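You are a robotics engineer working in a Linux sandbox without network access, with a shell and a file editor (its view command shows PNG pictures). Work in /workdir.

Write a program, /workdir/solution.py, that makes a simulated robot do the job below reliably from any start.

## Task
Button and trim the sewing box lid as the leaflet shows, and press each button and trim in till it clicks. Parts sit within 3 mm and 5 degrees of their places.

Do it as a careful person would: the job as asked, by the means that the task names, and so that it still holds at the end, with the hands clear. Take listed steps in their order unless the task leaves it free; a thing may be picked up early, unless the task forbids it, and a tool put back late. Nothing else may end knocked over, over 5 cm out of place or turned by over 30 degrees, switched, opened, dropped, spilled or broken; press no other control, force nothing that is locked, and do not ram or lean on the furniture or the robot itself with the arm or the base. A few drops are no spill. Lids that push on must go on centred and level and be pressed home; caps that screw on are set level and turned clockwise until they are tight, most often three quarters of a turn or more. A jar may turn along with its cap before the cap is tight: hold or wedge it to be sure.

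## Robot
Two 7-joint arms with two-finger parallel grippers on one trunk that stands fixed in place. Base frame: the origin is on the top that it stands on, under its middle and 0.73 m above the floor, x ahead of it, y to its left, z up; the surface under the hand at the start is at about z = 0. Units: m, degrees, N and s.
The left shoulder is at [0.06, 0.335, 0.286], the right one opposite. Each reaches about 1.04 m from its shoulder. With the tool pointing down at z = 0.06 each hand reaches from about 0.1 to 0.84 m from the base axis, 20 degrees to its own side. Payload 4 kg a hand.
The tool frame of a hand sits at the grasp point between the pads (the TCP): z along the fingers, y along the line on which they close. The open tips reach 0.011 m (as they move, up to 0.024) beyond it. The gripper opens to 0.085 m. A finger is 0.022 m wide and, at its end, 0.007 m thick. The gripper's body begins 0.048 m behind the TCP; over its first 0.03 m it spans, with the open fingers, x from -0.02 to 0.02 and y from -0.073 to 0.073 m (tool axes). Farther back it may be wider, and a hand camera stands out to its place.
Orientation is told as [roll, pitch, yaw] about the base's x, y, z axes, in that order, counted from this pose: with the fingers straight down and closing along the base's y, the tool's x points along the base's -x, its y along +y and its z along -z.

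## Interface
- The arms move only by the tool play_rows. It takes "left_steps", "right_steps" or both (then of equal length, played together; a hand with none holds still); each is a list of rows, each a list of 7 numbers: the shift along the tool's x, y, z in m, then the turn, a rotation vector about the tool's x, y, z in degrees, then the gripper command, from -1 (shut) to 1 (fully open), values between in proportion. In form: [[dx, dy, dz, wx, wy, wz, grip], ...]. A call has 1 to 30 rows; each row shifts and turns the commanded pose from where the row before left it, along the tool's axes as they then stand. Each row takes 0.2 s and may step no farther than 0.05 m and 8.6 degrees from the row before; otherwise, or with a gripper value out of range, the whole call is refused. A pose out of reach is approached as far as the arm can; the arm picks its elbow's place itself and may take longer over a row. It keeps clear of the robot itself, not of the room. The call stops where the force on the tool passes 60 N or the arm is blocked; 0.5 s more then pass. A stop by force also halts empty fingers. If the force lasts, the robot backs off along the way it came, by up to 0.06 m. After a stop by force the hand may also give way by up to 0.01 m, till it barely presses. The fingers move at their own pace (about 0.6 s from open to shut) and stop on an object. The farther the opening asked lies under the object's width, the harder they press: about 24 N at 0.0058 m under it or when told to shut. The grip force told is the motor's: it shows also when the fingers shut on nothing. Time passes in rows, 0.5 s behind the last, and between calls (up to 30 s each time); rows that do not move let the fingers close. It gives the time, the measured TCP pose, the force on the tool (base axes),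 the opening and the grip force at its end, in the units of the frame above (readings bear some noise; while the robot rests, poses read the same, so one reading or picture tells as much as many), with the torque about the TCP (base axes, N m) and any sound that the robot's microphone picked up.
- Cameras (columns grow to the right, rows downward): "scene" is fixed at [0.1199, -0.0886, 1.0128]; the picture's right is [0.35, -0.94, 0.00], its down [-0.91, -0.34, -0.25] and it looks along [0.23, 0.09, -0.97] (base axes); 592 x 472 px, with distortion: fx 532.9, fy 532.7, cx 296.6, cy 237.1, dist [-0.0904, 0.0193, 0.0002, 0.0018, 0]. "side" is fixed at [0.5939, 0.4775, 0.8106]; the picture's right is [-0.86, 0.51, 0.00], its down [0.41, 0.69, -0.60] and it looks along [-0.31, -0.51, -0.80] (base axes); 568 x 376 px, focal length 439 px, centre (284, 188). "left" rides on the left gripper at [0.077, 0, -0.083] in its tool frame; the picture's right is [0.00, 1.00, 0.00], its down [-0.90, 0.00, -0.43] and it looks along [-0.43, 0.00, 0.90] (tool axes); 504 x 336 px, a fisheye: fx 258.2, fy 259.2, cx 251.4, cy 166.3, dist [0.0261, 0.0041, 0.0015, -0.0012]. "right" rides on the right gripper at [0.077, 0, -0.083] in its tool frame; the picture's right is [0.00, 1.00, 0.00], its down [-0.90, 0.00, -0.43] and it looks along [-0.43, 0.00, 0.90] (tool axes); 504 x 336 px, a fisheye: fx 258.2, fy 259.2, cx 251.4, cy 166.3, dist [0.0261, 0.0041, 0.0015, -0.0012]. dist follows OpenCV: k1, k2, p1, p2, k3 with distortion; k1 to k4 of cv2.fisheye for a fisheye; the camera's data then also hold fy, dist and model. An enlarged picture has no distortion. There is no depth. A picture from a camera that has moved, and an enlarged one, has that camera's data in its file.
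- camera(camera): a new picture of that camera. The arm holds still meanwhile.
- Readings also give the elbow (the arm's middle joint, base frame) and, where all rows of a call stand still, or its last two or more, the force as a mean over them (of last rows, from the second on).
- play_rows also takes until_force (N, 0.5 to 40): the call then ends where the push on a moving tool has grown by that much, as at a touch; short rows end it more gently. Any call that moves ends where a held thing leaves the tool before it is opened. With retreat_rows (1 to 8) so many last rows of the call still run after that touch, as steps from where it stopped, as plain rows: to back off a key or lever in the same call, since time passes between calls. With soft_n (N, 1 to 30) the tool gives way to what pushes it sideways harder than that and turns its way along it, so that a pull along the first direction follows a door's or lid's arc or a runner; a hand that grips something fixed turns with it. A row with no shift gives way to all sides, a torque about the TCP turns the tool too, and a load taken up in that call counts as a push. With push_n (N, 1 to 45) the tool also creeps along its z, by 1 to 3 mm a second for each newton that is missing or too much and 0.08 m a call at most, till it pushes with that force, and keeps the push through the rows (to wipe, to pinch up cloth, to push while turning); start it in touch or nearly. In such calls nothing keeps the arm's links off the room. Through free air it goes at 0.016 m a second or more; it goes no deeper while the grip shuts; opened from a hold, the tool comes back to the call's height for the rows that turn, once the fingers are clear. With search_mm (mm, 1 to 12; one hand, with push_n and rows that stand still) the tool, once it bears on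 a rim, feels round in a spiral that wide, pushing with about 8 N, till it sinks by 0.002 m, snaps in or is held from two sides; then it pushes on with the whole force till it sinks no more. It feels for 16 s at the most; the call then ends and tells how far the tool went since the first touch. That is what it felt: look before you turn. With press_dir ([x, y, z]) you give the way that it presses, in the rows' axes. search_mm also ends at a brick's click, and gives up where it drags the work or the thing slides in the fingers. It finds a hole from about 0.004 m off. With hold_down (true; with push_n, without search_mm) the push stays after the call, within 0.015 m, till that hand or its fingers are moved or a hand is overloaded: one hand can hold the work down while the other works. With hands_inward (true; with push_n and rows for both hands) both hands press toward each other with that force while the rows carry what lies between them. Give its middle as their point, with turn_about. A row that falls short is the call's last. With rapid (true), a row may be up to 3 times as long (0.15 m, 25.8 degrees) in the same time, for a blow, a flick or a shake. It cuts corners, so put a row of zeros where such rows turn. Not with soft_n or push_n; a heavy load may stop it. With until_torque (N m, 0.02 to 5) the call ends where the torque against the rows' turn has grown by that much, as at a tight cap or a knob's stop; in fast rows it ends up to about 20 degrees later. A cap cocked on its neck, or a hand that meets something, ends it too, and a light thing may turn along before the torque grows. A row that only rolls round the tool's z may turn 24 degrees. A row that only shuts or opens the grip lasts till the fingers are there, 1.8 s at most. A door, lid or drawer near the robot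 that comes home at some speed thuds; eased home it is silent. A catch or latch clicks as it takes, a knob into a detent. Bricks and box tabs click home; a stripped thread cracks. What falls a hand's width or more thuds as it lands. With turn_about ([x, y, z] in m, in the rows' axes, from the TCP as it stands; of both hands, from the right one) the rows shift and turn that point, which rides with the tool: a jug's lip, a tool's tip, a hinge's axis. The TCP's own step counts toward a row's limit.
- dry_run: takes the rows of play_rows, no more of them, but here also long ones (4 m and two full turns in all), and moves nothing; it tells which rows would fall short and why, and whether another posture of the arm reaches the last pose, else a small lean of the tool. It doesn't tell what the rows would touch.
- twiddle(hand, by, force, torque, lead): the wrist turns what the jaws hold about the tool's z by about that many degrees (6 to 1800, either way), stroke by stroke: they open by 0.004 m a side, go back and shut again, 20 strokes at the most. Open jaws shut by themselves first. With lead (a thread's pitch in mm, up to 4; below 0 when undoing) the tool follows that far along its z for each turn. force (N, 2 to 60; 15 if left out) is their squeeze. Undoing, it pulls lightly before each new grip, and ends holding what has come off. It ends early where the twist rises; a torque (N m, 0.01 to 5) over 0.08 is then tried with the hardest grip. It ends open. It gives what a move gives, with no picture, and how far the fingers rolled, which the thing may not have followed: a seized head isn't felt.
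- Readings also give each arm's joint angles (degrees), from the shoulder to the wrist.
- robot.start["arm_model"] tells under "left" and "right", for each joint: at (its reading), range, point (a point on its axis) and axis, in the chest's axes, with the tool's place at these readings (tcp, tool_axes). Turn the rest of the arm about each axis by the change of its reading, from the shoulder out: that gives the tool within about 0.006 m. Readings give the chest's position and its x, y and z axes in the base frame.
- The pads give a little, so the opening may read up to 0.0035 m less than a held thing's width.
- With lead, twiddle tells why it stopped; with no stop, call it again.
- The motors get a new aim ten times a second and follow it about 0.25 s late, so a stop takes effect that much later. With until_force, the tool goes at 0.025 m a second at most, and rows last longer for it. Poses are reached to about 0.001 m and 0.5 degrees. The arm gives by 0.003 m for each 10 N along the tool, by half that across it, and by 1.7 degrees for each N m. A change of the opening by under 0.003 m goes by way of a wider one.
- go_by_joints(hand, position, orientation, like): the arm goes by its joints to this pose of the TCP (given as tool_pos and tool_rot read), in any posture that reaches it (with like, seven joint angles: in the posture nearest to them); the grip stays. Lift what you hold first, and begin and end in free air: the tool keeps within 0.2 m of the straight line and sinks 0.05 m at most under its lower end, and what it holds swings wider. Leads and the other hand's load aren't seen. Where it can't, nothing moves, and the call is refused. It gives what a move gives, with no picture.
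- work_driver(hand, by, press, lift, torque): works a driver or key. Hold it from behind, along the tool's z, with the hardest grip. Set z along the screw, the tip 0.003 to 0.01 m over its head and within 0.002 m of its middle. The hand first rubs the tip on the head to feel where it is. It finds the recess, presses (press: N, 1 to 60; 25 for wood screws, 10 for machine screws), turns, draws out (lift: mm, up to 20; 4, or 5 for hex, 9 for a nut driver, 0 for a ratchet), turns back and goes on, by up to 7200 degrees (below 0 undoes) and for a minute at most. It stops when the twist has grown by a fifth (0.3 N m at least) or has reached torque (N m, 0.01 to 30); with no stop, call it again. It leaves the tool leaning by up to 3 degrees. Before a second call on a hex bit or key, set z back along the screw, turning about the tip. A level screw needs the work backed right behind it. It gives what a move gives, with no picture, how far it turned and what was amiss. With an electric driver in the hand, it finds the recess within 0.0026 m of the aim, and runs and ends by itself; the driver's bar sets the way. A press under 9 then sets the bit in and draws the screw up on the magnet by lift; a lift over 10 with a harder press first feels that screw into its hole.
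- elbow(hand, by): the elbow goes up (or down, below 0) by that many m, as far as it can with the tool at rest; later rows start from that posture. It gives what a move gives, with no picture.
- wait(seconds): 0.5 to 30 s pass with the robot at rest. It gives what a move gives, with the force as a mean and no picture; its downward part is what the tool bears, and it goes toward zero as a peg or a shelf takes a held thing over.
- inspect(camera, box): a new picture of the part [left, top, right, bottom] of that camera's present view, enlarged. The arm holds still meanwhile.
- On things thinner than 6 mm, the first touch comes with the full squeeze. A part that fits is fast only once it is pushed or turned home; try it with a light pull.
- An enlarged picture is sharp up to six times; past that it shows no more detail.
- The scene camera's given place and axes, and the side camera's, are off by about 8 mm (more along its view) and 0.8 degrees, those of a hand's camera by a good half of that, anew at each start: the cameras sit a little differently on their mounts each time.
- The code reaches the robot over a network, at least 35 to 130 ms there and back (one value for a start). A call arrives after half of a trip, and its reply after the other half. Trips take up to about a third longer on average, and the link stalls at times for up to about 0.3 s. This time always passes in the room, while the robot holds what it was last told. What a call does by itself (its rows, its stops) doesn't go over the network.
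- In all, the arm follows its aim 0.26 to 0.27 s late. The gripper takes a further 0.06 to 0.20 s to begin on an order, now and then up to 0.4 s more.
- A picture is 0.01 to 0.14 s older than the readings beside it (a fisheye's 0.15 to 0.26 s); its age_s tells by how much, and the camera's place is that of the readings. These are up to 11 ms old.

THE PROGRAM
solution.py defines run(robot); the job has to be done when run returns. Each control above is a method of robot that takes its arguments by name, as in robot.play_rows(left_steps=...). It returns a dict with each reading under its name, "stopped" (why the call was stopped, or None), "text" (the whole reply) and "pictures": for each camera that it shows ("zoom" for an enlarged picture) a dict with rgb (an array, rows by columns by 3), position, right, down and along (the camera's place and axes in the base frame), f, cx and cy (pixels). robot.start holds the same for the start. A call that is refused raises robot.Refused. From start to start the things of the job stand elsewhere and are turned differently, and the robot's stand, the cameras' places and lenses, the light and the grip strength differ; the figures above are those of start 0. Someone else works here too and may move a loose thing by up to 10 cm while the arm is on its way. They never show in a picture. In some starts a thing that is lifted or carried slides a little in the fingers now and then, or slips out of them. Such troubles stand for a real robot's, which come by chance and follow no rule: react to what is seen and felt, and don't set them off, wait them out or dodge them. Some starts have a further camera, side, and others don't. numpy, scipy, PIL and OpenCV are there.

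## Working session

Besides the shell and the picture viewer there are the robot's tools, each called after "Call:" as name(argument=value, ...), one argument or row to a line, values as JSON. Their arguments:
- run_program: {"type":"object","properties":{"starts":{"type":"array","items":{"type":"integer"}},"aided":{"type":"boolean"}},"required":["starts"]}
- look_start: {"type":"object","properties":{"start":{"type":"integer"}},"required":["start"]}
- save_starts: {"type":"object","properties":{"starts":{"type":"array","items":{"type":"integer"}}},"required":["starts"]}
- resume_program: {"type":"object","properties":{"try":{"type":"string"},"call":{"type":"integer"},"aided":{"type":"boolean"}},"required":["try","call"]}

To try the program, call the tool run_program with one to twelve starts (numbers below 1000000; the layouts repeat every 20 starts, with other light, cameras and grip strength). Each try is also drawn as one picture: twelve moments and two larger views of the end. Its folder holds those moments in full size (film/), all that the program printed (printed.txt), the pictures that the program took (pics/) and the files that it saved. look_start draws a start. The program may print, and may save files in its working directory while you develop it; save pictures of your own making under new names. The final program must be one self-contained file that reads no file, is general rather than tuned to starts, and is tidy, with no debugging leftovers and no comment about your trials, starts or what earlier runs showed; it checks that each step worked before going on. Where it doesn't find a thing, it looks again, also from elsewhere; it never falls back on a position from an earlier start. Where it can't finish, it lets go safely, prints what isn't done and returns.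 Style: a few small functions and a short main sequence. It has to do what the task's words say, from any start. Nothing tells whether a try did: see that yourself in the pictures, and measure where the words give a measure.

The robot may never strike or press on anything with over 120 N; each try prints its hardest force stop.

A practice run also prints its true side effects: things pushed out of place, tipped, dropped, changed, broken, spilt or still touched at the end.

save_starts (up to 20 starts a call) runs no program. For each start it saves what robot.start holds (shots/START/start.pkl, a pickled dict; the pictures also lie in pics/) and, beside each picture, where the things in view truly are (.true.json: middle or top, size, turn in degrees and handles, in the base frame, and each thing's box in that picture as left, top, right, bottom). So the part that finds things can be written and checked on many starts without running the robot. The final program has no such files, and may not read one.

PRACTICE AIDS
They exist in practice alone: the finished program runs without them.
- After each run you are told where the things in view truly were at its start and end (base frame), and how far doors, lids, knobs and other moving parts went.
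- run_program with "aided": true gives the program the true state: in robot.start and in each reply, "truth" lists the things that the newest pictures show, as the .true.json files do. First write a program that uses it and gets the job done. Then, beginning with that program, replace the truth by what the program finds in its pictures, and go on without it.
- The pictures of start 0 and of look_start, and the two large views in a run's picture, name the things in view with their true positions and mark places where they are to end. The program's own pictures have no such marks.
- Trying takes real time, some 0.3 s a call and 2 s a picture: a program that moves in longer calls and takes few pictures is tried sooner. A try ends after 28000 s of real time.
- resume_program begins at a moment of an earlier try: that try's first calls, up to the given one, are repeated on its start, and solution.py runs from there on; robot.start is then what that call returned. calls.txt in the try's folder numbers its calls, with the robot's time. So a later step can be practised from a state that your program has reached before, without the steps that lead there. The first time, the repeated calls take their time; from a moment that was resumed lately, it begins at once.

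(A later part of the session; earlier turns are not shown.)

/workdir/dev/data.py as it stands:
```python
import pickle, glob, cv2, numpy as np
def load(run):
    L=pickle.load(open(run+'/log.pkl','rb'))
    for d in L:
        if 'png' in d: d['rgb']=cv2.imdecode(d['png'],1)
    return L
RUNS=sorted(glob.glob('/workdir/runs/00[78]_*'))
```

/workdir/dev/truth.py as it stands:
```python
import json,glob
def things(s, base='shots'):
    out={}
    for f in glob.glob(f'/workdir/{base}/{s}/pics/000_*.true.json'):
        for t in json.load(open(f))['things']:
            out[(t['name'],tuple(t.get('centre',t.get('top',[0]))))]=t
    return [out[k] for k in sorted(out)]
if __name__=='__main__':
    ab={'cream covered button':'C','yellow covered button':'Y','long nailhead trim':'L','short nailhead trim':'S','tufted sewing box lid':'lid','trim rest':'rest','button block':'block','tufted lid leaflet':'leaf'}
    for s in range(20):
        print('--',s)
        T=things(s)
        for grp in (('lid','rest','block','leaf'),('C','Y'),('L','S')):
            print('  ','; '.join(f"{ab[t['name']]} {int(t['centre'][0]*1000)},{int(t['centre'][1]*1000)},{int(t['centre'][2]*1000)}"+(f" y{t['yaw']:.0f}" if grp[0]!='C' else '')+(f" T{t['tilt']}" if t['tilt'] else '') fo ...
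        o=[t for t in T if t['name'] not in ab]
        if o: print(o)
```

```bash
cd /workdir && cat src/g_*.py src/h_*.py src/m_*.py
```

```text
# ---------------------------------------------------------------- looking about

class Bench:
    """The robot and what it knows of its workplace."""

    def __init__(self, robot, seats):
        self.seats, self.lid, self.obstacles = seats, None, list(TRUNK)
        self.arms = [Arm(robot, name, self.obstacles) for name in ("left", "right")]
        self.scene = Camera(robot, "scene")
        self.failed_grasps = []

    def other(self, arm):
        return self.arms[arm is self.arms[0]]

    def arm_for(self, point):
        """The arm that works best at the point; the other one makes way."""
        def strain(arm):
            distance = norm((point - apply(arm.mirror, SHOULDER))[:2])
            return distance + (distance < 0.3)

        arm = min(self.arms, key=strain)
        self.other(arm).park()
        return arm

    def scene_views(self):
        for arm in self.arms:
            arm.park()
        for place in grid([360], [-100, -350, 150], [20]):
            yield self.scene.zoom(place, 0.32), place, 0.32

    def hand_views(self):
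        for place in grid([160, 340, 520], range(400, -700, -200), [20]).reshape(3, -1, 3).swapaxes(0, 1).reshape(-1, 3):
            picture = self.arm_for(place).look(place, 0.22, distances=(0.42, 0.36))
            if picture:
                yield picture, place, 0.14

    def seek_lid(self):
        for picture, place, _ in itertools.chain(self.scene_views(), self.hand_views()):
            with suppress(Setback):
                return find_pad(picture, place)
        raise Setback("the lid is nowhere to be seen")

    def seek_leaflet(self, arm):
        for aside, lean in itertools.product((-0.06, 0.1, -0.2), (30, 15)):
            picture = arm.look(self.lid[:3, 3] + [0.2, aside, 0.06], 0.25, slant(180, lean), (0.45, 0.52))
            if picture:
                with suppress(Setback):
                    return find_leaflet(picture, self.lid)
        raise Setback("the leaflet is nowhere to be seen")

    def get_ready(self):
        """Finds the lid and the leaflet, and sets all cameras right on the lid's holes."""
        for arm in self.arms:
            arm.rise(CRUISE)
        self.lid = self.seek_lid()
        self.obstacles += self.seek_leaflet(self.arms[1])
        for arm in reversed(self.arms):
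            self.other(arm).park()
            self.measure_lid(arm, calibrate=True)
        self.obstacles[:] = TRUNK + self.seek_leaflet(arm)
        arm.park()
        with suppress(Setback):
            seen = find_pad(self.scene.zoom(self.lid[:3, 3], 0.22), self.lid[:3, 3])
            self.scene.view.pose = self.lid @ inv(seen) @ self.scene.view.pose

    def measure_lid(self, arm, calibrate=False):
        views = [(0, 0, range(0, 360, 15))]
        if calibrate:
            views = [(azimuth * arm.mirror[1, 1], lean, np.array([-15, 0, 15]) + yaw * arm.mirror[1, 1])
                     for azimuth, lean, yaw in ((0, 0, 0), (90, 18, 0), (200, 18, 90), (270, 18, 180), (90, 15, 180))]
        for _ in range(3):
            middle = self.lid[:3, 3] + 27 * MM * Z
            pictures = [arm.look(middle, 0.16, slant(azimuth, lean), (0.36 - 0.09 * (i % 2), 0.32, 0.41), yaws=yaws)
                        for i, (azimuth, lean, yaws) in enumerate(views)]
            try:
                self.lid, error = fit_lid([p for p in pictures if p], middle, [s for s in self.seats if not s.done])
            except Setback:
                self.lid = self.seek_lid()
                self.other(arm).park()
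                continue
            arm.mount = arm.mount @ error
            return
        raise Setback("the lid cannot be measured")

    def loose_parts(self, kind, picture, around, reach):
        """Sightings other than drawings on the leaflet and parts that are in place."""
        def is_seated(point):
            return any((abs(apply(inv(self.lid @ seat.pose), point)) < seat.kind.size / 2 + 4 * MM)[:2].all()
                       for seat in self.seats if seat.done)

        return [(score, pose) for score, pose in sightings(picture, kind, around, reach)
                if not is_hidden(pose[:3, 3], picture.eye, self.obstacles) and not is_seated(pose[:3, 3])]

    def survey(self, kind, misses):
        """Places where such parts seem to lie, the likeliest first; a miss counts against a place."""
        leads = []
        for views in (self.scene_views(), self.hand_views()):
            leads += [(score - 0.15 * sum(norm(pose[:3, 3] - miss) < 25 * MM for miss in misses), pose[:3, 3])
                      for view in views for score, pose in self.loose_parts(kind, *view)]
            leads.sort(key=lambda lead: -lead[0])
            if leads and leads[0][0] > (0.6 if kind.is_button else 0.4):
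                break
        places = []
        for score, place in leads:
            if score > leads[0][0] - 0.25 and all(norm(place - known) > 20 * MM for known in places):
                places.append(place)
        return places

    def examine(self, kind, place):
        """The pose of the part at or near the place, and the ground round it."""
        for _ in range(3):
            arm, place = self.arm_for(place), np.array([*place[:2], 20 * MM])
            overview = arm.look(place, 0.13 + kind.size[0] / 6, distances=(0.3 + kind.size[0] / 4, 0.42))
            found = overview and self.loose_parts(kind, overview, place, 0.12)
            if not found:
                raise Setback(f"no {kind.name} there")
            _, sighting = max(found, key=lambda f: f[0] - 3 * norm(f[1][:3, 3] - place))
            off_centre, place = norm(sighting[:3, 3] - place), sighting[:3, 3]
            if off_centre < 30 * MM:
                break
        radius = kind.size[0] / 2 + 25 * MM
        pictures, taken = [arm.zoom(place, radius)], []
        first = yaw_of(-place if kind.is_button else sighting[:, 0])
        for lean, aside in itertools.product((32, 20), (90, -90, 45, -45, 135, -135, 0)):
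            direction = slant(first + aside, lean)
            if len(taken) < 2 and all(angle(direction, d) > 35 for d in taken):
                picture = arm.look(place, radius, direction, np.array([0.24, 0.3, 0.38]) + kind.size[0] / 3)
                if picture:
                    pictures.append(picture)
                    taken.append(direction)
        match, pose = fit_part(pictures, kind, sighting)
        if not taken or match < (0.16 if kind.is_button else 0.07):
            raise Setback(f"the {kind.name} cannot be made out")
        return levelled(kind, pose), Ground(overview, place, apply(pose, kind.body))


def levelled(kind, pose):
    """The pose with its y level, and without a lean that is too small to be told from noise."""
    if kind.is_button:
        axis = min([pose[:3, 2], Z, -Z], key=lambda a: angle(a, pose[:3, 2]) + 4.5 * any(a[:2]))
        attitude = turn(Z * yaw_of(axis)) @ turn(Y * angle(axis, Z))
    else:
        roll = (np.degrees(np.arctan2(pose[2, 1], pose[2, 2])) + 45) % 90 - 45
        attitude = shift(-pose[:3, 3]) @ pose @ turn(-X * roll * (abs(roll) < 12))
    return shift(kind.middle(pose)) @ attitude @ shift(Z * kind.size[2] / 2)


class Ground:
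    """How high things may stand round a place, judged by their colours from above."""

    def __init__(self, picture, place, ignored=None):
        self.patch = patch = Patch(picture, shift([*place[:2], 12 * MM]), 0.2, 1 * MM)
        wood = np.hypot(patch.red - 0.23, patch.yellow - 0.33) < 0.12
        heights = np.select([~patch.seen, greyness(patch) > 0.5, wood], [36, 0, 20], 36).astype(np.uint8)
        heights[cv2.dilate(np.uint8(button_sightings(patch, CREAM)[0] > 0.55), patch.disc(10 * MM)) > 0] = 36
        if ignored is not None:
            outline = cv2.convexHull(np.int32(patch.pixels(ignored).round()))
            cv2.polylines(cv2.fillConvexPoly(heights, outline, 0), [outline], True, 0, 4)
        heights = cv2.dilate(cv2.medianBlur(heights, 5), patch.disc(2.5 * MM))
        self.heights = ndimage.gaussian_filter(heights * MM, 3)

    def risk(self, points):
        """About the depth in cm to which the points may dip into things."""
        columns, rows = ((points - self.patch.pose[:3, 3])[:, :2] / self.patch.step + self.patch.middle).T
        depths = ndimage.map_coordinates(self.heights, [rows, columns], order=1, cval=36 * MM) - points[:, 2]
        return np.sort(depths.clip(0))[-6:].mean() / (10 * MM)


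# ---------------------------------------------------------------- handling parts

MAX_LEAN = 22  # the most that a part may lean in the fingers when it is put in
LYING = 58  # the lean of a button that lies on its rim and the tip of its pin


def lean_of(hold):
    return angle(hold[:3, 2], Z)


def holds(kind):
    """Ways to hold a part: (cost, its pose in the tool frame, its width between the fingers)."""
    if not kind.is_button:
        for roll, spin, along in itertools.product((0, 90, 180, 270), (0, 180), range(-50, 51, 10)):
            width, height = kind.size[[2, 1] if roll % 180 else [1, 2]]
            middle = shift([along * MM, 0, TIP + 2 * MM - height / 2])
            cost = 2.5 + abs(abs(along) - 40) / 80 if roll else abs(along) / 25
            yield cost, middle @ turn(Z * spin) @ turn(X * roll) @ shift(Z * kind.size[2] / 2), width
        return
    for spin, depth in itertools.product(range(0, 360, 15), (4, 2.5)):
        for lean in (*range(-120, 121, 10), 170, 180, 190):
            by_pin = lean > 120
            cost = (4 - depth) / 4 + (2.5 + abs(lean - 180) / 30 if by_pin else abs(lean) / 50 + 2 * (abs(lean) > MAX_LEAN))
            hold = shift(Z * (TIP - depth * MM)) @ turn(Y * lean) @ turn(Z * spin) @ shift(Z * (-8 if by_pin else 5) * MM)
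            yield cost, hold, 4 * MM if by_pin else kind.size[1]


def above(pose):
    """Where the hand waits before it goes down to the pose."""
    way = Z - pose[:3, 2]
    return shift(way / way[2] * max(95 * MM - pose[2, 3], 35 * MM)) @ pose


def hazard(bench, ground, pose, opening):
    """A cost for having the hand down at the pose; infinite where it does not fit."""
    fingers, body = apply(pose, finger_points(opening)), apply(pose, HAND_BODY)
    past_lid = abs(apply(inv(bench.lid), fingers)) - [0.13, 0.095, 0.026]
    if fingers[:, 2].min() < 0.5 * MM or past_lid.max(1).min() < 0.5 * MM or body[:, 2].min() < 15 * MM:
        return np.inf
    free = clearance(np.vstack([fingers, body, apply(above(pose), HAND_BODY)]), bench.obstacles)
    if free < 6 * MM:
        return np.inf
    return ground.risk(np.vstack([fingers, body])) + max(0, 1.5 - free / (20 * MM)) + angle(pose[:3, 2], -Z) / 80


def grasps(bench, kind, part, ground):
    """(arm, tool pose, the part's width) for the ways to pick the part up, the best first."""
    options = []
    for cost, hold, width in holds(kind):
        pose = part @ inv(hold)
        if angle(pose[:3, 2], -Z) < 56:
            cost += hazard(bench, ground, pose, width + 9 * MM)
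            cost += sum(norm((pose - failed)[:3, 3]) < 8 * MM and norm(rotvec(inv(failed) @ pose)) < 25
                        for failed in bench.failed_grasps)
            if cost < np.inf:
                options += [(cost + max(arm.effort(pose), arm.effort(above(pose))) / 400 + 0.5 * arm.is_parked,
                             arm, pose, width) for arm in bench.arms]
    return [option[1:] for option in sorted(options, key=lambda option: option[0]) if option[0] < np.inf]


def follow(arms, kind, pose):
    """How well the part matches near the pose where it is thought to be, and its pose there."""
    middle = kind.middle(pose)
    outlines = [Outline(arm.zoom(middle, kind.size[0] / 2 + 20 * MM), kind, middle) for arm in arms]
    return refine(outlines, pose, (3, 2, 1.5, 1, 0.7, 0.5, 0.5))


def grip(arm, kind, part, width):
    arm.jaws(0)
    if abs(arm.width - width) > 3.5 * MM:
        arm.jaws(max(arm.width, width) + 6 * MM)
        raise Setback(f"the fingers did not get the {kind.name}")
    arm.kind, arm.hold = kind, inv(arm.pose) @ part
    arm.hold[1, 3] -= kind.middle(arm.hold)[1]


def let_go(arm, gap):
    arm.jaws(arm.width + gap)
    arm.kind = None


def pick(bench, kind, place):
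    """Picks up the part at or near the place; returns the arm that holds it."""
    part, ground = bench.examine(kind, place)
    for _ in range(6):
        options = grasps(bench, kind, part, ground)
        if not options:
            break
        arm, pose, width = options[0]
        bench.failed_grasps.append(pose)
        bench.other(arm).park()
        arm.jaws(width + 9 * MM)
        try:
            arm.travel(above(pose))
        except Setback:
            continue
        if not arm.can_reach(pose):
            continue
        follow([arm], kind, part)
        arm.settle(pose, step=2.5 * MM, until_force=4)
        if norm((arm.pose - pose)[:3, 3]) > 3 * MM:
            raise Setback(f"the fingers met something on their way to the {kind.name}")
        grip(arm, kind, part, width)
        arm.rise()
        bench.failed_grasps.pop()
        return arm
    raise Setback(f"the {kind.name} cannot be reached")


def lay_down(bench, arm):
    """Lays the held part on bare table, a button so that it can be taken by its head; returns where."""
    kind, lean = arm.kind, lean_of(arm.hold)
    tip = np.clip(lean - LYING, 0, 45) * np.sign(arm.hold[0, 2]) * kind.is_button
    attitude = DOWN @ turn(-Y * tip)
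    lowest = apply(attitude, np.vstack([finger_points(arm.width), apply(arm.hold, kind.extremes)]))[:, 2].min()
    for aside in (0, -0.15, 0.2):
        area = np.array([bench.lid[0, 3] / 2, bench.lid[1, 3] + aside, 0])
        picture = arm.look(area, 0.17, distances=(0.38, 0.44))
        if not picture:
            continue
        ground, options = Ground(picture, area), []
        for spot in area + grid(range(-80, 81, 20), range(-100, 101, 20), [0]):
            crowding = ground.risk(spot + rings([(r, r / 4) for r in range(0, 71, 10)], 24))
            for yaw in range(0, 360, 30) if crowding < 1.5 else ():
                pose = shift(spot + Z * (0.7 * MM - lowest)) @ turn(Z * yaw) @ attitude
                pose = shift((spot - kind.middle(pose @ arm.hold))[:2]) @ pose
                again = shift(spot + 14 * MM * Z) @ turn(Z * yaw_of((pose @ arm.hold)[:, 2]) + Z * 180) @ DOWN @ turn(Y * 45) @ shift(-Z * 21 * MM)
                cost = crowding + max(arm.effort(p) for p in (pose, above(pose), again, above(again))) / 400
                if cost < np.inf:
                    options.append((cost + sum(hazard(bench, ground, p, 32 * MM) for p in (pose, again)), pose, spot))
        for cost, pose, spot in sorted(options, key=lambda option: option[0])[:3]:
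            if cost < 2.5:
                with suppress(Setback):
                    arm.travel(above(pose))
                    arm.settle(pose, step=2.5 * MM, until_force=3)
                    let_go(arm, 9 * MM)
                    arm.line(above(pose), step=8 * MM)
                    return spot
    raise Setback("there is no bare place on the table")


def hand_over(bench, giver):
    """Passes a part that is held the wrong way round to the other hand, which it returns."""
    def back(pose):
        return pose @ shift(-70 * MM * Z)

    kind, taker, options = giver.kind, bench.other(giver), []
    upright = [(cost, hold, width) for cost, hold, width in holds(kind) if lean_of(hold) < 1
               and (kind.is_button or abs((inv(hold) - inv(giver.hold))[0, 3]) > 37 * MM)]
    for lean, roll in itertools.product((45, 90), range(0, 360, 90)):
        give = (shift([0.39, 0, 0.22]) @ turn(-X * lean * giver.mirror[1, 1]) @ DOWN @ turn(Z * roll) @ shift(-TIP * Z))
        for cost, hold, width in upright:
            take = give @ giver.hold @ inv(hold)
            efforts = [arm.effort(p) for arm, pose in ((giver, give), (taker, take)) for p in (pose, back(pose))]
            options.append((cost + sum(efforts) / 800 + angle(take[:3, 2], give[:3, 2] * [1, -1, 1]) / 20, give, hold, width))
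    _, give, hold, width = min(options, key=lambda option: option[0])
    giver.travel(back(give))
    taker.jaws(width + 12 * MM)
    taker.travel(back(give @ giver.hold @ inv(hold)))
    giver.settle(give)
    taker.rest()
    match, part = follow([giver, taker], kind, giver.pose @ giver.hold)
    if taker.settle(part @ inv(hold), step=3 * MM, until_force=4):
        taker.line(back(taker.pose))
        raise Setback("the hands touched")
    try:
        grip(taker, kind, part, width)
        let_go(giver, 14 * MM)
    finally:
        for arm in (giver, taker):
            arm.line(back(arm.pose), step=10 * MM)
    giver.park()
    return taker


def fetch(bench, kind, place):
    """Gets a part from near the place into a hand, pins first; returns that arm."""
    for _ in range(4):
        arm = pick(bench, kind, place)
        if lean_of(arm.hold) < MAX_LEAN:
            return arm
        if not kind.is_button or lean_of(arm.hold) > 150:
            return hand_over(bench, arm)
        place = lay_down(bench, arm)
    raise Setback(f"the {kind.name} cannot be turned the right way up")


def insert(bench, arm, seats):
    """Sets the held part's pins into the holes of one of the seats, lets go and returns that seat."""
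    def pose_over(seat, spin, height):
        return shift(Z * height) @ bench.lid @ seat.pose @ turn(Z * spin) @ inv(arm.hold)

    def cost(option):
        pose = pose_over(*option, 0)
        return (max(arm.effort(pose), arm.effort(pose_over(*option, 40 * MM))) / 2000
                + norm(pose[:3, 3] - apply(arm.mirror, SHOULDER)))

    kind, pin = arm.kind, arm.kind.tips[0, 2]
    for _ in range(3):
        bench.measure_lid(arm)
        seat, spin = min(itertools.product(seats, range(0, 360, 90 if kind.is_button else 180)), key=cost)
        arm.travel(pose_over(seat, spin, 40 * MM))
        arm.rest()
        follow([arm], kind, arm.pose @ arm.hold)
        arm.settle(pose_over(seat, spin, pin + 4 * MM), step=4 * MM, until_force=4)
        touched = arm.line(pose_over(seat, spin, -3 * MM), step=1 * MM, until_force=4)
        if touched and (arm.pose - pose_over(seat, spin, 0))[2, 3] < pin / 2:
            let_go(arm, 4.5 * MM)
            return seat
        arm.rise()
    raise Setback(f"the {kind.name} does not go in")


def press_home(bench, arm, seat):
    """Presses on the part over each pin with shut fingers, till it has clicked and sits at its depth."""
    upright = turn(Z * yaw_of(-arm.pose[:, 0])) @ DOWN
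    tops = [shift(hole + Z * (seat.kind.size[2] + TIP)) @ upright for hole in apply(bench.lid, seat.holes)]
    arm.line(arm.pose @ shift(-26 * MM * Z), step=6 * MM)
    arm.jaws(0)
    for force in (8, 20):
        proud = []
        for top in tops:
            arm.settle(shift(14 * MM * Z) @ top)
            arm.line(shift(-9 * MM * Z) @ top, step=1 * MM, until_force=force)
            proud.append((arm.pose - top)[2, 3])
            arm.line(shift(14 * MM * Z) @ top)
        if np.abs(proud).max() < 2 * MM and ("snap" in arm.sounds or force == 20):
            seat.done = True
            break
    arm.rise()
    if not seat.done:
        raise Setback(f"the {seat.kind.name} is not home")


def free_hands(bench):
    for arm in bench.arms:
        arm.rise()
    for arm in bench.arms:
        if arm.kind:
            bench.other(arm).park()
            lay_down(bench, arm)


# ---------------------------------------------------------------- the job

def do_step(bench, step):
    """Fits all parts of one step of the leaflet."""
    kind, places, misses = step[0].kind, [], []
    while seats := [seat for seat in step if not seat.done]:
        places = places or bench.survey(kind, misses)[:len(seats)]
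        if not places or len(misses) > 10:
            raise Setback(f"no further {kind.name} could be fitted")
        place = places.pop(0)
        try:
            arm = fetch(bench, kind, place)
            arm.sounds = ""
            press_home(bench, arm, insert(bench, arm, seats))
        except Setback as setback:
            print(f"Looking again: {setback}.")
            places = []
            misses.append(place)
            free_hands(bench)


def run(robot):
    steps = leaflet_steps()
    bench = Bench(robot, [seat for step in steps for seat in step])
    try:
        bench.get_ready()
        for step in steps:
            do_step(bench, step)
    except Setback as setback:
        print(f"Stopped: {setback}.")
    for arm in bench.arms:
        with suppress(Setback):
            arm.park()
    missing = [seat.kind.name for seat in bench.seats if not seat.done]
    print(f"Not done: {', '.join(missing)}." if missing else "All buttons and trims are pressed home.")
```

```bash
cd /workdir && cat dev/rec.py dev/build.sh dev/env.py && sed -n 1,140p runs/009_start18/trace.txt | cut -c1-200
```

```text
# ---- development recorder
import pickle, time, sys, traceback
np.set_printoptions(suppress=True,precision=1,linewidth=200)
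LOG=[]; TRACE=open('trace.txt','w',buffering=1); R=None; BENCH=None
NAMES={YELLOW:'yellow covered button',CREAM:'cream covered button',LONG:'long nailhead trim',SHORT:'short nailhead trim'}
def say(*a): print(f'[{R.n} {R.last.get("time_s",0):.0f}s]',*a,file=TRACE)
class Rec:
    def __init__(s,r): s._r=r; s.start=r.start; s.Refused=r.Refused; s.truth=r.start.get('truth'); s.last=r.start; s.n=0
    def __getattr__(s,name):
        def f(**k):
            s.n+=1
            try: out=getattr(s._r,name)(**k)
            except s.Refused as e:
                say('   REFUSED',name,str(e)[:200]); raise
            if 'left_tool_pos' in out: s.last=out
            if out.get('truth'): s.truth=out['truth']
            h='left' if 'left_steps' in k or k.get('hand')=='left' else 'right'
            if out.get('stopped') or out.get('heard'): say('   ',h,'stop:',str(out.get('stopped'))[:70],'| heard',out.get('heard'),np.array(out[h+'_tool_pos'])*1000,'F',out[h+'_ft_force'],'w',out[h+'_gripper_width'])
            if name=='dry_run' and 'every row is in reach' not in out['text']: say('   dry:',out['text'][:200])
            if 'search_mm' in k: say('   search:',out['text'][:400])
            for key,p in (out.get('pictures') or {}).items():
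                fr=sys._getframe(1); stack=[]
                while fr and len(stack)<14: stack.append(fr.f_code.co_name); fr=fr.f_back
                d=dict(p); d['png']=cv2.imencode('.png',d.pop('rgb'))[1]
                d.update(cam=k['camera'],tag='',call=s.n,stack=stack,truth=out.get('truth'),state={a:b for a,b in s.last.items() if a not in('pictures','truth','text','arm_model')})
                if BENCH:
                    cam=BENCH.scene if k['camera']=='scene' else BENCH.arms[k['camera']=='right'].camera
                    d['pose']=cam.view.pose.copy(); d['held']=[(a.name,a.kind.name,a.hold.copy()) for a in BENCH.arms if a.kind]; d['lid']=BENCH.lid; d['done']=[q.done for q in BENCH.seats]; d['obstacles']=list(BENCH.obstacles)
                LOG.append(d)
            return out
        return f
def against(kind,pose):
    c=apply(pose,Z*(.5 if kind.is_button else -.5)*MM); s=f'{c*1000} tilt {angle(pose[:3,2],-Z):.1f}'
    T=[t for t in R.truth or [] if t['name']==NAMES[kind]]
    if T:
        t=min(T,key=lambda t:norm(c-t['centre'])); s+=f' err {(c-t["centre"])*1000} true tilt {t["tilt"]}'
    return s
def short(p): return f'{p[:3,3]*1000} lean {angle(p[:3,2],-Z):.0f} yaw {yaw_of(-p[:,0]):.0f}'
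def trace(owner,name,show):
    g=owner[name] if isinstance(owner,dict) else getattr(owner,name)
    def w(*a,**k):
        try: r=g(*a,**k)
        except Setback as e:
            say(name,'SETBACK',e); raise
        say(name,show(r,*a)); return r
    if isinstance(owner,dict): owner[name]=w
    else: setattr(owner,name,w)
G=globals()
trace(G,'fit_part',lambda r,p,k,s:f'{k.name} n{len(p)} match {r[0]:.2f} '+against(k,r[1]))
trace(G,'follow',lambda r,arms,k,p,*_:f'match {r[0]:.2f} moved(tool) {(inv(arms[0].pose)@(r[1]-p))[:3,3]*1000} by {angle(r[1][:3,2],p[:3,2]):.1f} '+against(k,r[1]))
trace(G,'pick',lambda r,*a:f'{r.name} w {r.width*1000:.1f} lean in hand {lean_of(r.hold):.0f} at {r.hold[:3,3]*1000} '+short(r.pose))
trace(G,'lay_down',lambda r,*a:r*1000)
trace(G,'hand_over',lambda r,*a:f'{r.name} w {r.width*1000:.1f} at {r.hold[:3,3]*1000}')
trace(G,'insert',lambda r,b,arm,*a:f'{r.pose[:2,3]*1000} '+short(arm.pose))
trace(G,'press_home',lambda r,b,arm,s:f'DONE {s.kind.name} {arm.sounds}')
trace(Bench,'survey',lambda r,b,k,m:f'{k.name} {[(p[:2]*1000).astype(int).tolist() for p in r]}')
trace(Bench,'measure_lid',lambda r,b,*a:f'{b.lid[:2,3]*1000} {yaw_of(b.lid[:,0]):.2f}')
trace(Bench,'seek_leaflet',lambda r,*a:[(np.array([-q[3]*1000,yaw_of(q)])) for q in r[0] if q[0]<-.5 or q[1]>.9])
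_init=Bench.__init__
def init(self,*a):
    global BENCH
    _init(self,*a); BENCH=self
Bench.__init__=init
_run=run
def run(robot):
    global R
    R=Rec(robot)
    try: (G.get('main') or _run)(R)
    except Exception: say(traceback.format_exc()); print(traceback.format_exc()[-600:])
    finally: say('END cpu',time.process_time()); pickle.dump(LOG,open('log.pkl','wb'))
#!/bin/bash
# dev/build.sh [extra files]: src + recorder (+ extras) -> solution.py
cd /workdir; cat src/*.py dev/rec.py "$@" > solution.py; python3 -m py_compile solution.py && wc -l solution.py
import sys, glob; sys.path.insert(0,'/workdir/dev')
for _f in sorted(glob.glob('/workdir/src/*.py')): exec(compile(open(_f).read(),_f,'exec'))
from data import *; from mont import mont
import truth as TR
np.set_printoptions(suppress=True,precision=2,linewidth=200)
def layout(run): return int(run.split('start')[-1])%20
def true_lid(run):
    t=[t for t in TR.things(layout(run)) if 'box lid' in t['name']][0]
    return flat(*t['centre'][:2],t['yaw'])
def bgr(a): return np.ascontiguousarray(a[...,::-1])
def tool(st,n):
    p=shift(st[n+'_tool_pos']); p[:3,:3]=Rotation.from_euler('xyz',st[n+'_tool_rot'],degrees=True).as_matrix(); return p@DOWN
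import os
CAL=pickle.load(open('/workdir/dev/cal.pkl','rb')) if os.path.exists('/workdir/dev/cal.pkl') else {}
def pic(run,d):
    p=Picture(d)
    if 'pose' in d: p.pose=d['pose']
    elif (run,d['cam']) in CAL: p.pose=tool(d['state'],d['cam'])@CAL[run,d['cam']]
    return p
KIND={'yellow covered button':YELLOW,'cream covered button':CREAM,'long nailhead trim':LONG,'short nailhead trim':SHORT}
[12 21s] seek_leaflet [array([-464.5,  178.5]), array([24.8, 88.5])]
[27 52s] measure_lid [ 354.6 -174.8] 88.49
[43 84s] measure_lid [ 354.8 -174.8] 88.44
[46 88s] seek_leaflet [array([-463.8,  177.9]), array([21.8, 87.9])]
[51 94s] survey yellow button [[516, 105], [343, 93], [364, 158]]
[61 106s] fit_part yellow button n3 match 0.51 [516.7 107.4  13.6] tilt 1.7 err [-0.3  0.4 -0.4] true tilt 0
[65 111s] follow match 0.59 moved(tool) [-1.2  0.2  2.1] by 1.7 [515.7 107.2  11.5] tilt 1.7 err [-1.3  0.2 -2.5] true tilt 0
[69 122s] pick left w 20.8 lean in hand 0 at [-0.1 -0.  24.5] [516.8 107.4 106.6] lean 0 yaw 180
[72 126s] measure_lid [ 354.4 -174.8] 88.42
[75 130s] follow match 0.38 moved(tool) [-4.4  0.3  5.1] by 4.8 [ 355.2 -135.7   62.6] tilt 4.6 err [-0.8  4.3 -4.4] true tilt 0
[77 137s]     left stop: stopped in row 21 (left hand): the force on the tool changed by as muc | heard snap [ 355.4 -140.2   52.8] F [-0.2, 0.0, 0.9] w 0.0208
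[78 138s] insert [35.  0.] [ 355.4 -140.2   53. ] lean 0 yaw 88
[82 147s]     left stop: stopped in row 20 (left hand): the force on the tool changed by as muc | heard None [ 355.3 -139.2   65. ] F [-0.3, -0.8, 0.7] w 0.0
[84 150s] press_home DONE yellow button snap
[94 165s] fit_part yellow button n3 match 0.52 [342.8  95.9  13.8] tilt 1.7 err [-0.2 -0.1 -0.2] true tilt 0
[98 173s] follow match 0.62 moved(tool) [-1.5  0.1  2.3] by 1.8 [342.9  97.6  11.5] tilt 1.8 err [-0.1  1.6 -2.5] true tilt 0
[102 184s] pick left w 20.9 lean in hand 0 at [ 0.3  0.  24.6] [341.3  96.7 104.9] lean 1 yaw 90
[105 188s] measure_lid [ 354.8 -175.1] 88.38
[108 191s] follow match 0.40 moved(tool) [-4.5  0.2  4.9] by 5.1 [ 312.7 -169.6   62.5] tilt 5.1 err [-0.3  4.4 -4.5] true tilt 0
[111 200s]     left stop: stopped in row 20 (left hand): the force on the tool changed by as muc | heard snap [ 312.4 -174.1   52.9] F [-0.3, -0.4, -0.4] w 0.0209
[112 201s] insert [ 0. 42.] [ 311.9 -175.1   53.8] lean 0 yaw 89
[116 210s]     left stop: stopped in row 20 (left hand): the force on the tool changed by as muc | heard None [ 312.4 -173.    64.8] F [-1.2, 1.2, 1.2] w 0.0
[118 213s] press_home DONE yellow button snap
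[128 228s] fit_part yellow button n3 match 0.51 [363.9 161.1  13.5] tilt 1.6 err [-0.1  0.1 -0.5] true tilt 0
[132 234s] follow match 0.53 moved(tool) [ 0.3 -0.1 -0.6] by 1.6 [363.9 161.   14.1] tilt 1.6 err [-0.1 -0.   0.1] true tilt 0
[136 244s] pick left w 21.3 lean in hand 0 at [ 0.3  0.  24.8] [364.2 161.2 104. ] lean 0 yaw 30
[139 249s] measure_lid [ 354.8 -175.1] 88.46
[142 252s] follow match 0.40 moved(tool) [-2.7  0.3  3.3] by 3.7 [ 398.7 -174.6   64.6] tilt 3.7 err [ 2.7  1.4 -3.4] true tilt 0
[145 259s]     left stop: stopped in row 12 (left hand): the force on the tool changed by as muc | heard None [ 396.6 -175.9   61.2] F [-0.2, 0.4, -1.1] w 0.0213
[149 264s] measure_lid [ 354.7 -174.8] 88.46
[152 267s] follow match 0.39 moved(tool) [-2.7  0.3  3.3] by 3.6 [ 398.9 -174.1   64.2] tilt 3.7 err [ 1.9  1.9 -2.8] true tilt 0
[154 274s]     left stop: stopped in row 17 (left hand): the force on the tool changed by as muc | heard None [ 396.9 -175.6   57.9] F [0.0, 0.8, 1.2] w 0.0213
[155 275s] insert [  0. -42.] [ 396.9 -175.7   58.1] lean 0 yaw 29
[160 285s]     left stop: stopped in row 19 (left hand): the force on the tool changed by as muc | heard snap [ 396.6 -175.9   64.9] F [0.0, 0.4, 0.6] w 0.0
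[162 288s] press_home DONE yellow button snap
[208 357s] survey yellow button [[202, 5]]
[218 371s] fit_part yellow button n3 match 0.48 [202.3   5.   13.7] tilt 0.9 err [ 0.3 -0.  -0.3] true tilt 0
[222 376s] follow match 0.54 moved(tool) [-1.   0.1  2.7] by 1.1 [203.1   4.3  11. ] tilt 1.1 err [ 1.1 -0.7 -3. ] true tilt 0
[225 386s] pick left w 21.5 lean in hand 0 at [-0.3 -0.  25.5] [201.8   4.3 105. ] lean 0 yaw -45
[228 391s] measure_lid [ 355.  -174.5] 88.40
[231 394s] follow match 0.32 moved(tool) [-2.6  0.5  3.3] by 5.9 [ 356.  -207.2   64. ] tilt 6.1 err [ 2.   2.8 -3. ] true tilt 1
[235 403s]     left stop: stopped in row 17 (left hand): the force on the tool changed by as muc | heard None [ 353.5 -210.    57.8] F [-0.9, 0.5, 1.1] w 0.0215
[236 404s] insert [-35.   0.] [ 354.8 -210.4   58. ] lean 0 yaw 43
[240 414s]     left stop: stopped in row 20 (left hand): the force on the tool changed by as muc | heard snap [ 353.8 -208.5   65.1] F [-0.7, 0.4, -0.1] w 0.0001
[242 416s] press_home DONE yellow button snap
[246 422s] survey cream button [[158, -117], [481, -161], [486, -116], [400, 104]]
[256 439s] fit_part cream button n3 match 0.43 [ 154.8 -114.2   13.5] tilt 2.5 err [-0.2 -0.2 -0.5] true tilt 0
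[260 445s] follow match 0.49 moved(tool) [-0.2  0.2  0.6] by 1.8 [ 155.3 -114.2   12.9] tilt 1.8 err [ 0.3 -0.2 -1.1] true tilt 0
[263 454s] pick left w 21.7 lean in hand 0 at [-0.5 -0.  25.4] [ 155.1 -114.4  105.9] lean 0 yaw -15
[266 458s] measure_lid [ 354.7 -174.9] 88.41
[269 462s] follow match 0.36 moved(tool) [-2.4  0.2  2.7] by 4.3 [ 315.3 -101.6   65. ] tilt 4.1 err [ 0.3  2.4 -3. ] true tilt 2
[271 470s]     left stop: stopped in row 20 (left hand): the force on the tool changed by as muc | heard snap [ 314.2 -104.1   53.6] F [0.1, -0.7, -2.1] w 0.0212
[272 471s] insert [70. 42.] [ 314.3 -104.    53.9] lean 0 yaw 74
[277 481s]     left stop: stopped in row 20 (left hand): the force on the tool changed by as muc | heard None [ 315.2 -103.5   64.9] F [0.0, 1.1, 1.4] w 0.0001
[279 484s] press_home DONE cream button snap
[290 502s] fit_part cream button n3 match 0.51 [ 479.4 -160.9   13.6] tilt 1.8 err [-0.6  0.1 -0.4] true tilt 0
[294 507s] follow match 0.58 moved(tool) [-0.1  0.2  0.3] by 2.3 [ 479.6 -161.2   13.3] tilt 2.3 err [-0.4 -0.2 -0.7] true tilt 0
[297 516s] pick right w 21.2 lean in hand 0 at [ 0.4 -0.  25.3] [ 479.  -161.9  105.7] lean 0 yaw -135
[300 520s] measure_lid [ 355.1 -175.3] 88.40
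[303 524s] follow match 0.29 moved(tool) [-1.7  0.4 -1. ] by 28.0 [ 310.2 -246.    68.6] tilt 27.9 err [-0.8 -1.   1.6] true tilt 1
[307 533s]     right stop: stopped in row 16 (right hand): the force on the tool changed by as mu | heard None [ 310.6 -243.5   58.5] F [-0.1, 0.1, 1.1] w 0.0212
[308 534s] insert [-70.  42.] [ 310.7 -243.5   58.6] lean 0 yaw -137
[315 547s]     right stop: stopped in row 19 (right hand): the force on the tool changed by as mu | heard snap [ 311.1 -244.8   65. ] F [0.0, 0.4, 0.9] w 0.0
[317 550s] press_home DONE cream button snap
[327 560s] fit_part cream button n3 match 0.51 [ 485.7 -115.5   13.5] tilt 0.9 err [-0.3  0.5 -0.5] true tilt 0
[331 565s] follow match 0.58 moved(tool) [-0.4  0.1  0.3] by 2.6 [ 485.5 -115.9   13.2] tilt 2.6 err [-0.5  0.1 -0.8] true tilt 0
[335 576s] pick right w 21.8 lean in hand 0 at [-0.2 -0.  24.7] [ 485.  -115.7  105.4] lean 0 yaw -135
[338 580s] measure_lid [ 355.1 -175.1] 88.46
[341 584s] follow match 0.28 moved(tool) [-1.5  0.   1.8] by 4.5 [ 394.3 -247.4   65.7] tilt 4.5 err [-0.7 -1.4 -1.3] true tilt 0
[346 594s]     right stop: stopped in row 16 (right hand): the force on the tool changed by as mu | heard None [ 395.1 -246.2   58.3] F [-0.5, 0.8, -0.1] w 0.0218
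[347 595s] insert [-70. -42.] [ 396.5 -245.5   58.5] lean 0 yaw -137
[351 604s]     right stop: stopped in row 19 (right hand): the force on the tool changed by as mu | heard snap [ 395.7 -246.1   65. ] F [-0.1, -0.4, 1.7] w 0.0
[353 607s] press_home DONE cream button snap
[364 623s] fit_part cream button n3 match 0.45 [400.3 105.3  13.4] tilt 1.5 err [ 0.3  0.3 -0.6] true tilt 0
[369 631s] follow match 0.51 moved(tool) [-0.5  0.2  0.7] by 2.6 [400.5 105.8  12.7] tilt 2.6 err [ 0.5  0.8 -1.3] true tilt 0
[373 642s] pick left w 21.4 lean in hand 0 at [-0.  -0.  24.8] [400.1 106.  105.1] lean 0 yaw 60
[376 645s] measure_lid [ 354.9 -174.7] 88.39
[379 648s] follow match 0.36 moved(tool) [-1.6  0.1  1.7] by 2.1 [ 399.4 -104.7   65.9] tilt 2.2 err [ 0.4  1.3 -2.1] true tilt 0
[381 655s]     left stop: stopped in row 17 (left hand): the force on the tool changed by as muc | heard None [ 398.6 -106.2   57.7] F [-0.3, 0.6, 0.6] w 0.0214
[382 656s] insert [ 70. -42.] [ 398.9 -106.2   58.2] lean 0 yaw 59
[386 665s]     left stop: stopped in row 21 (left hand): the force on the tool changed by as muc | heard snap [ 399.2 -106.3   65.2] F [0.3, 0.4, 1.0] w 0.0
[388 668s] press_home DONE cream button snap
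[392 673s] survey long trim [[357, -419], [358, -341]]
[402 689s] fit_part long trim n3 match 0.14 [ 355.6 -424.8   16. ] tilt 0.4 err [-0.4  0.2 -1. ] true tilt 0
[406 698s] follow match 0.16 moved(tool) [-0.4  0.5  1.1] by 0.3 [ 355.3 -425.4   14.9] tilt 0.3 err [-0.7 -0.4 -2.1] true tilt 0
[412 711s] pick right w 13.8 lean in hand 0 at [ 0.7  0.  25.8] [ 356.7 -423.9  105.3] lean 0 yaw 180
[427 732s] measure_lid SETBACK the lid cannot be measured
[427 732s] insert SETBACK the lid cannot be measured
[440 763s]     right stop: stopped in row 19 (right hand): the force on the tool changed by as mu | heard None [157.  124.2  53.9] F [-0.1, -0.5, 1.6] w 0.0138
[442 767s] lay_down [157.4 125.1   0. ]
[446 773s] survey long trim [[154, 136], [358, -341]]
[457 797s] fit_part long trim n3 match 0.11 [153.  136.4  18.1] tilt 91.4 err [ 0.   0.4 -0.9] true tilt 93
[461 802s] follow match 0.13 moved(tool) [ 1.3  0.1 -4.2] by 2.0 [153.9 136.7  22.3] tilt 92.0 err [0.9 0.7 3.3] true tilt 93
[467 816s] pick right w 10.1 lean in hand 90 at [-40.4   5.   19. ] [183.1 160.6 106. ] lean 5 yaw -150
[476 831s] follow match 0.07 moved(tool) [ 0.2 -0.2 -0.9] by 0.3 [349.5  -7.1 220.9] tilt 45.1 err [ 0.5 -0.1 -0.1] true tilt 46
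[482 848s] hand_over left w 14.0 at [-0.6  0.  26.5]
[488 862s]     left stop: stopped (left hand): the held thing left the tool; the commanded pose  | heard thud [521.3 205.9 310.1] F [-1.4, -3.3, -0.7] w 0.0001
[491 866s] measure_lid [ 355.1 -174.8] 88.41
[494 872s] follow match -0.04 moved(tool) [-1.1  0.1  2. ] by 2.6 [ 272.2 -171.3   65. ] tilt 2.5 err [-83.8 173.7  48. ] true tilt 0
[503 888s] measure_lid [ 355.1 -175.1] 88.39
[506 891s] follow match -0.04 moved(tool) [-1.6  0.8  3. ] by 2.9 [ 271.6 -171.2   63.7] tilt 2.8 err [-84.4 173.8  46.7] true tilt 0
[513 904s] measure_lid [ 355. -175.] 88.43
[516 908s] follow match -0.05 moved(tool) [-1.1  0.1  1.7] by 2.6 [ 271.6 -171.7   65.2] tilt 2.6 err [-84.4 173.3  48.2] true tilt 0
[520 918s] insert SETBACK the long trim does not go in
[524 924s] survey long trim [[464, 198], [358, -341]]
[534 942s] fit_part long trim n3 match 0.13 [469.9 204.7  10.2] tilt 179.4 err [-1.1 -0.3  0.2] true tilt 180
[538 948s] follow match 0.16 moved(tool) [ 0.8 -0.5 -1. ] by 2.3 [470.4 203.9  11.3] tilt 177.7 err [-0.6 -1.1  1.3] true tilt 180
[544 963s] pick left w 14.0 lean in hand 180 at [-39.6   0.   15.9] [471.6 165.6 105.4] lean 0 yaw 91
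[553 980s] follow match 0.07 moved(tool) [-0.7 -0.4  1. ] by 0.9 [349.7   5.9 220.1] tilt 89.4 err [-0.3 -0.1 -0.9] true tilt 90
[560 999s] hand_over right w 14.0 at [ 0.1  0.  26. ]
[575 1023s] measure_lid SETBACK the lid cannot be measured
[575 1023s] insert SETBACK the lid cannot be measured
[589 1058s]     right stop: stopped in row 3 (right hand): the force on the tool changed by as muc | heard None [157.5 125.3  36. ] F [-0.2, -0.3, 0.4] w 0.014
[591 1062s] lay_down [157.4 125.1   0. ]
[595 1068s] survey long trim [[358, -341], [169, 120]]
[605 1090s] fit_part long trim n3 match 0.16 [ 355.8 -345.4   16.5] tilt 2.7 err [-0.2 -0.4 -0.5] true tilt 0
[610 1103s] follow match 0.17 moved(tool) [ 0.1  0.3 -0.2] by 0.5 [ 355.9 -345.5   16.7] tilt 0.6 err [-0.1 -0.5 -0.3] true tilt 0
[613 1112s] pick right w 13.8 lean in hand 0 at [ 0.2  0.  26.2] [ 355.  -345.6  105. ] lean 0 yaw -180
[628 1135s] measure_lid SETBACK the lid cannot be measured
[628 1135s] insert SETBACK the lid cannot be measured
[638 1152s] lay_down SETBACK there is no bare place on the table
[639 1157s] END cpu 53.011712354
```

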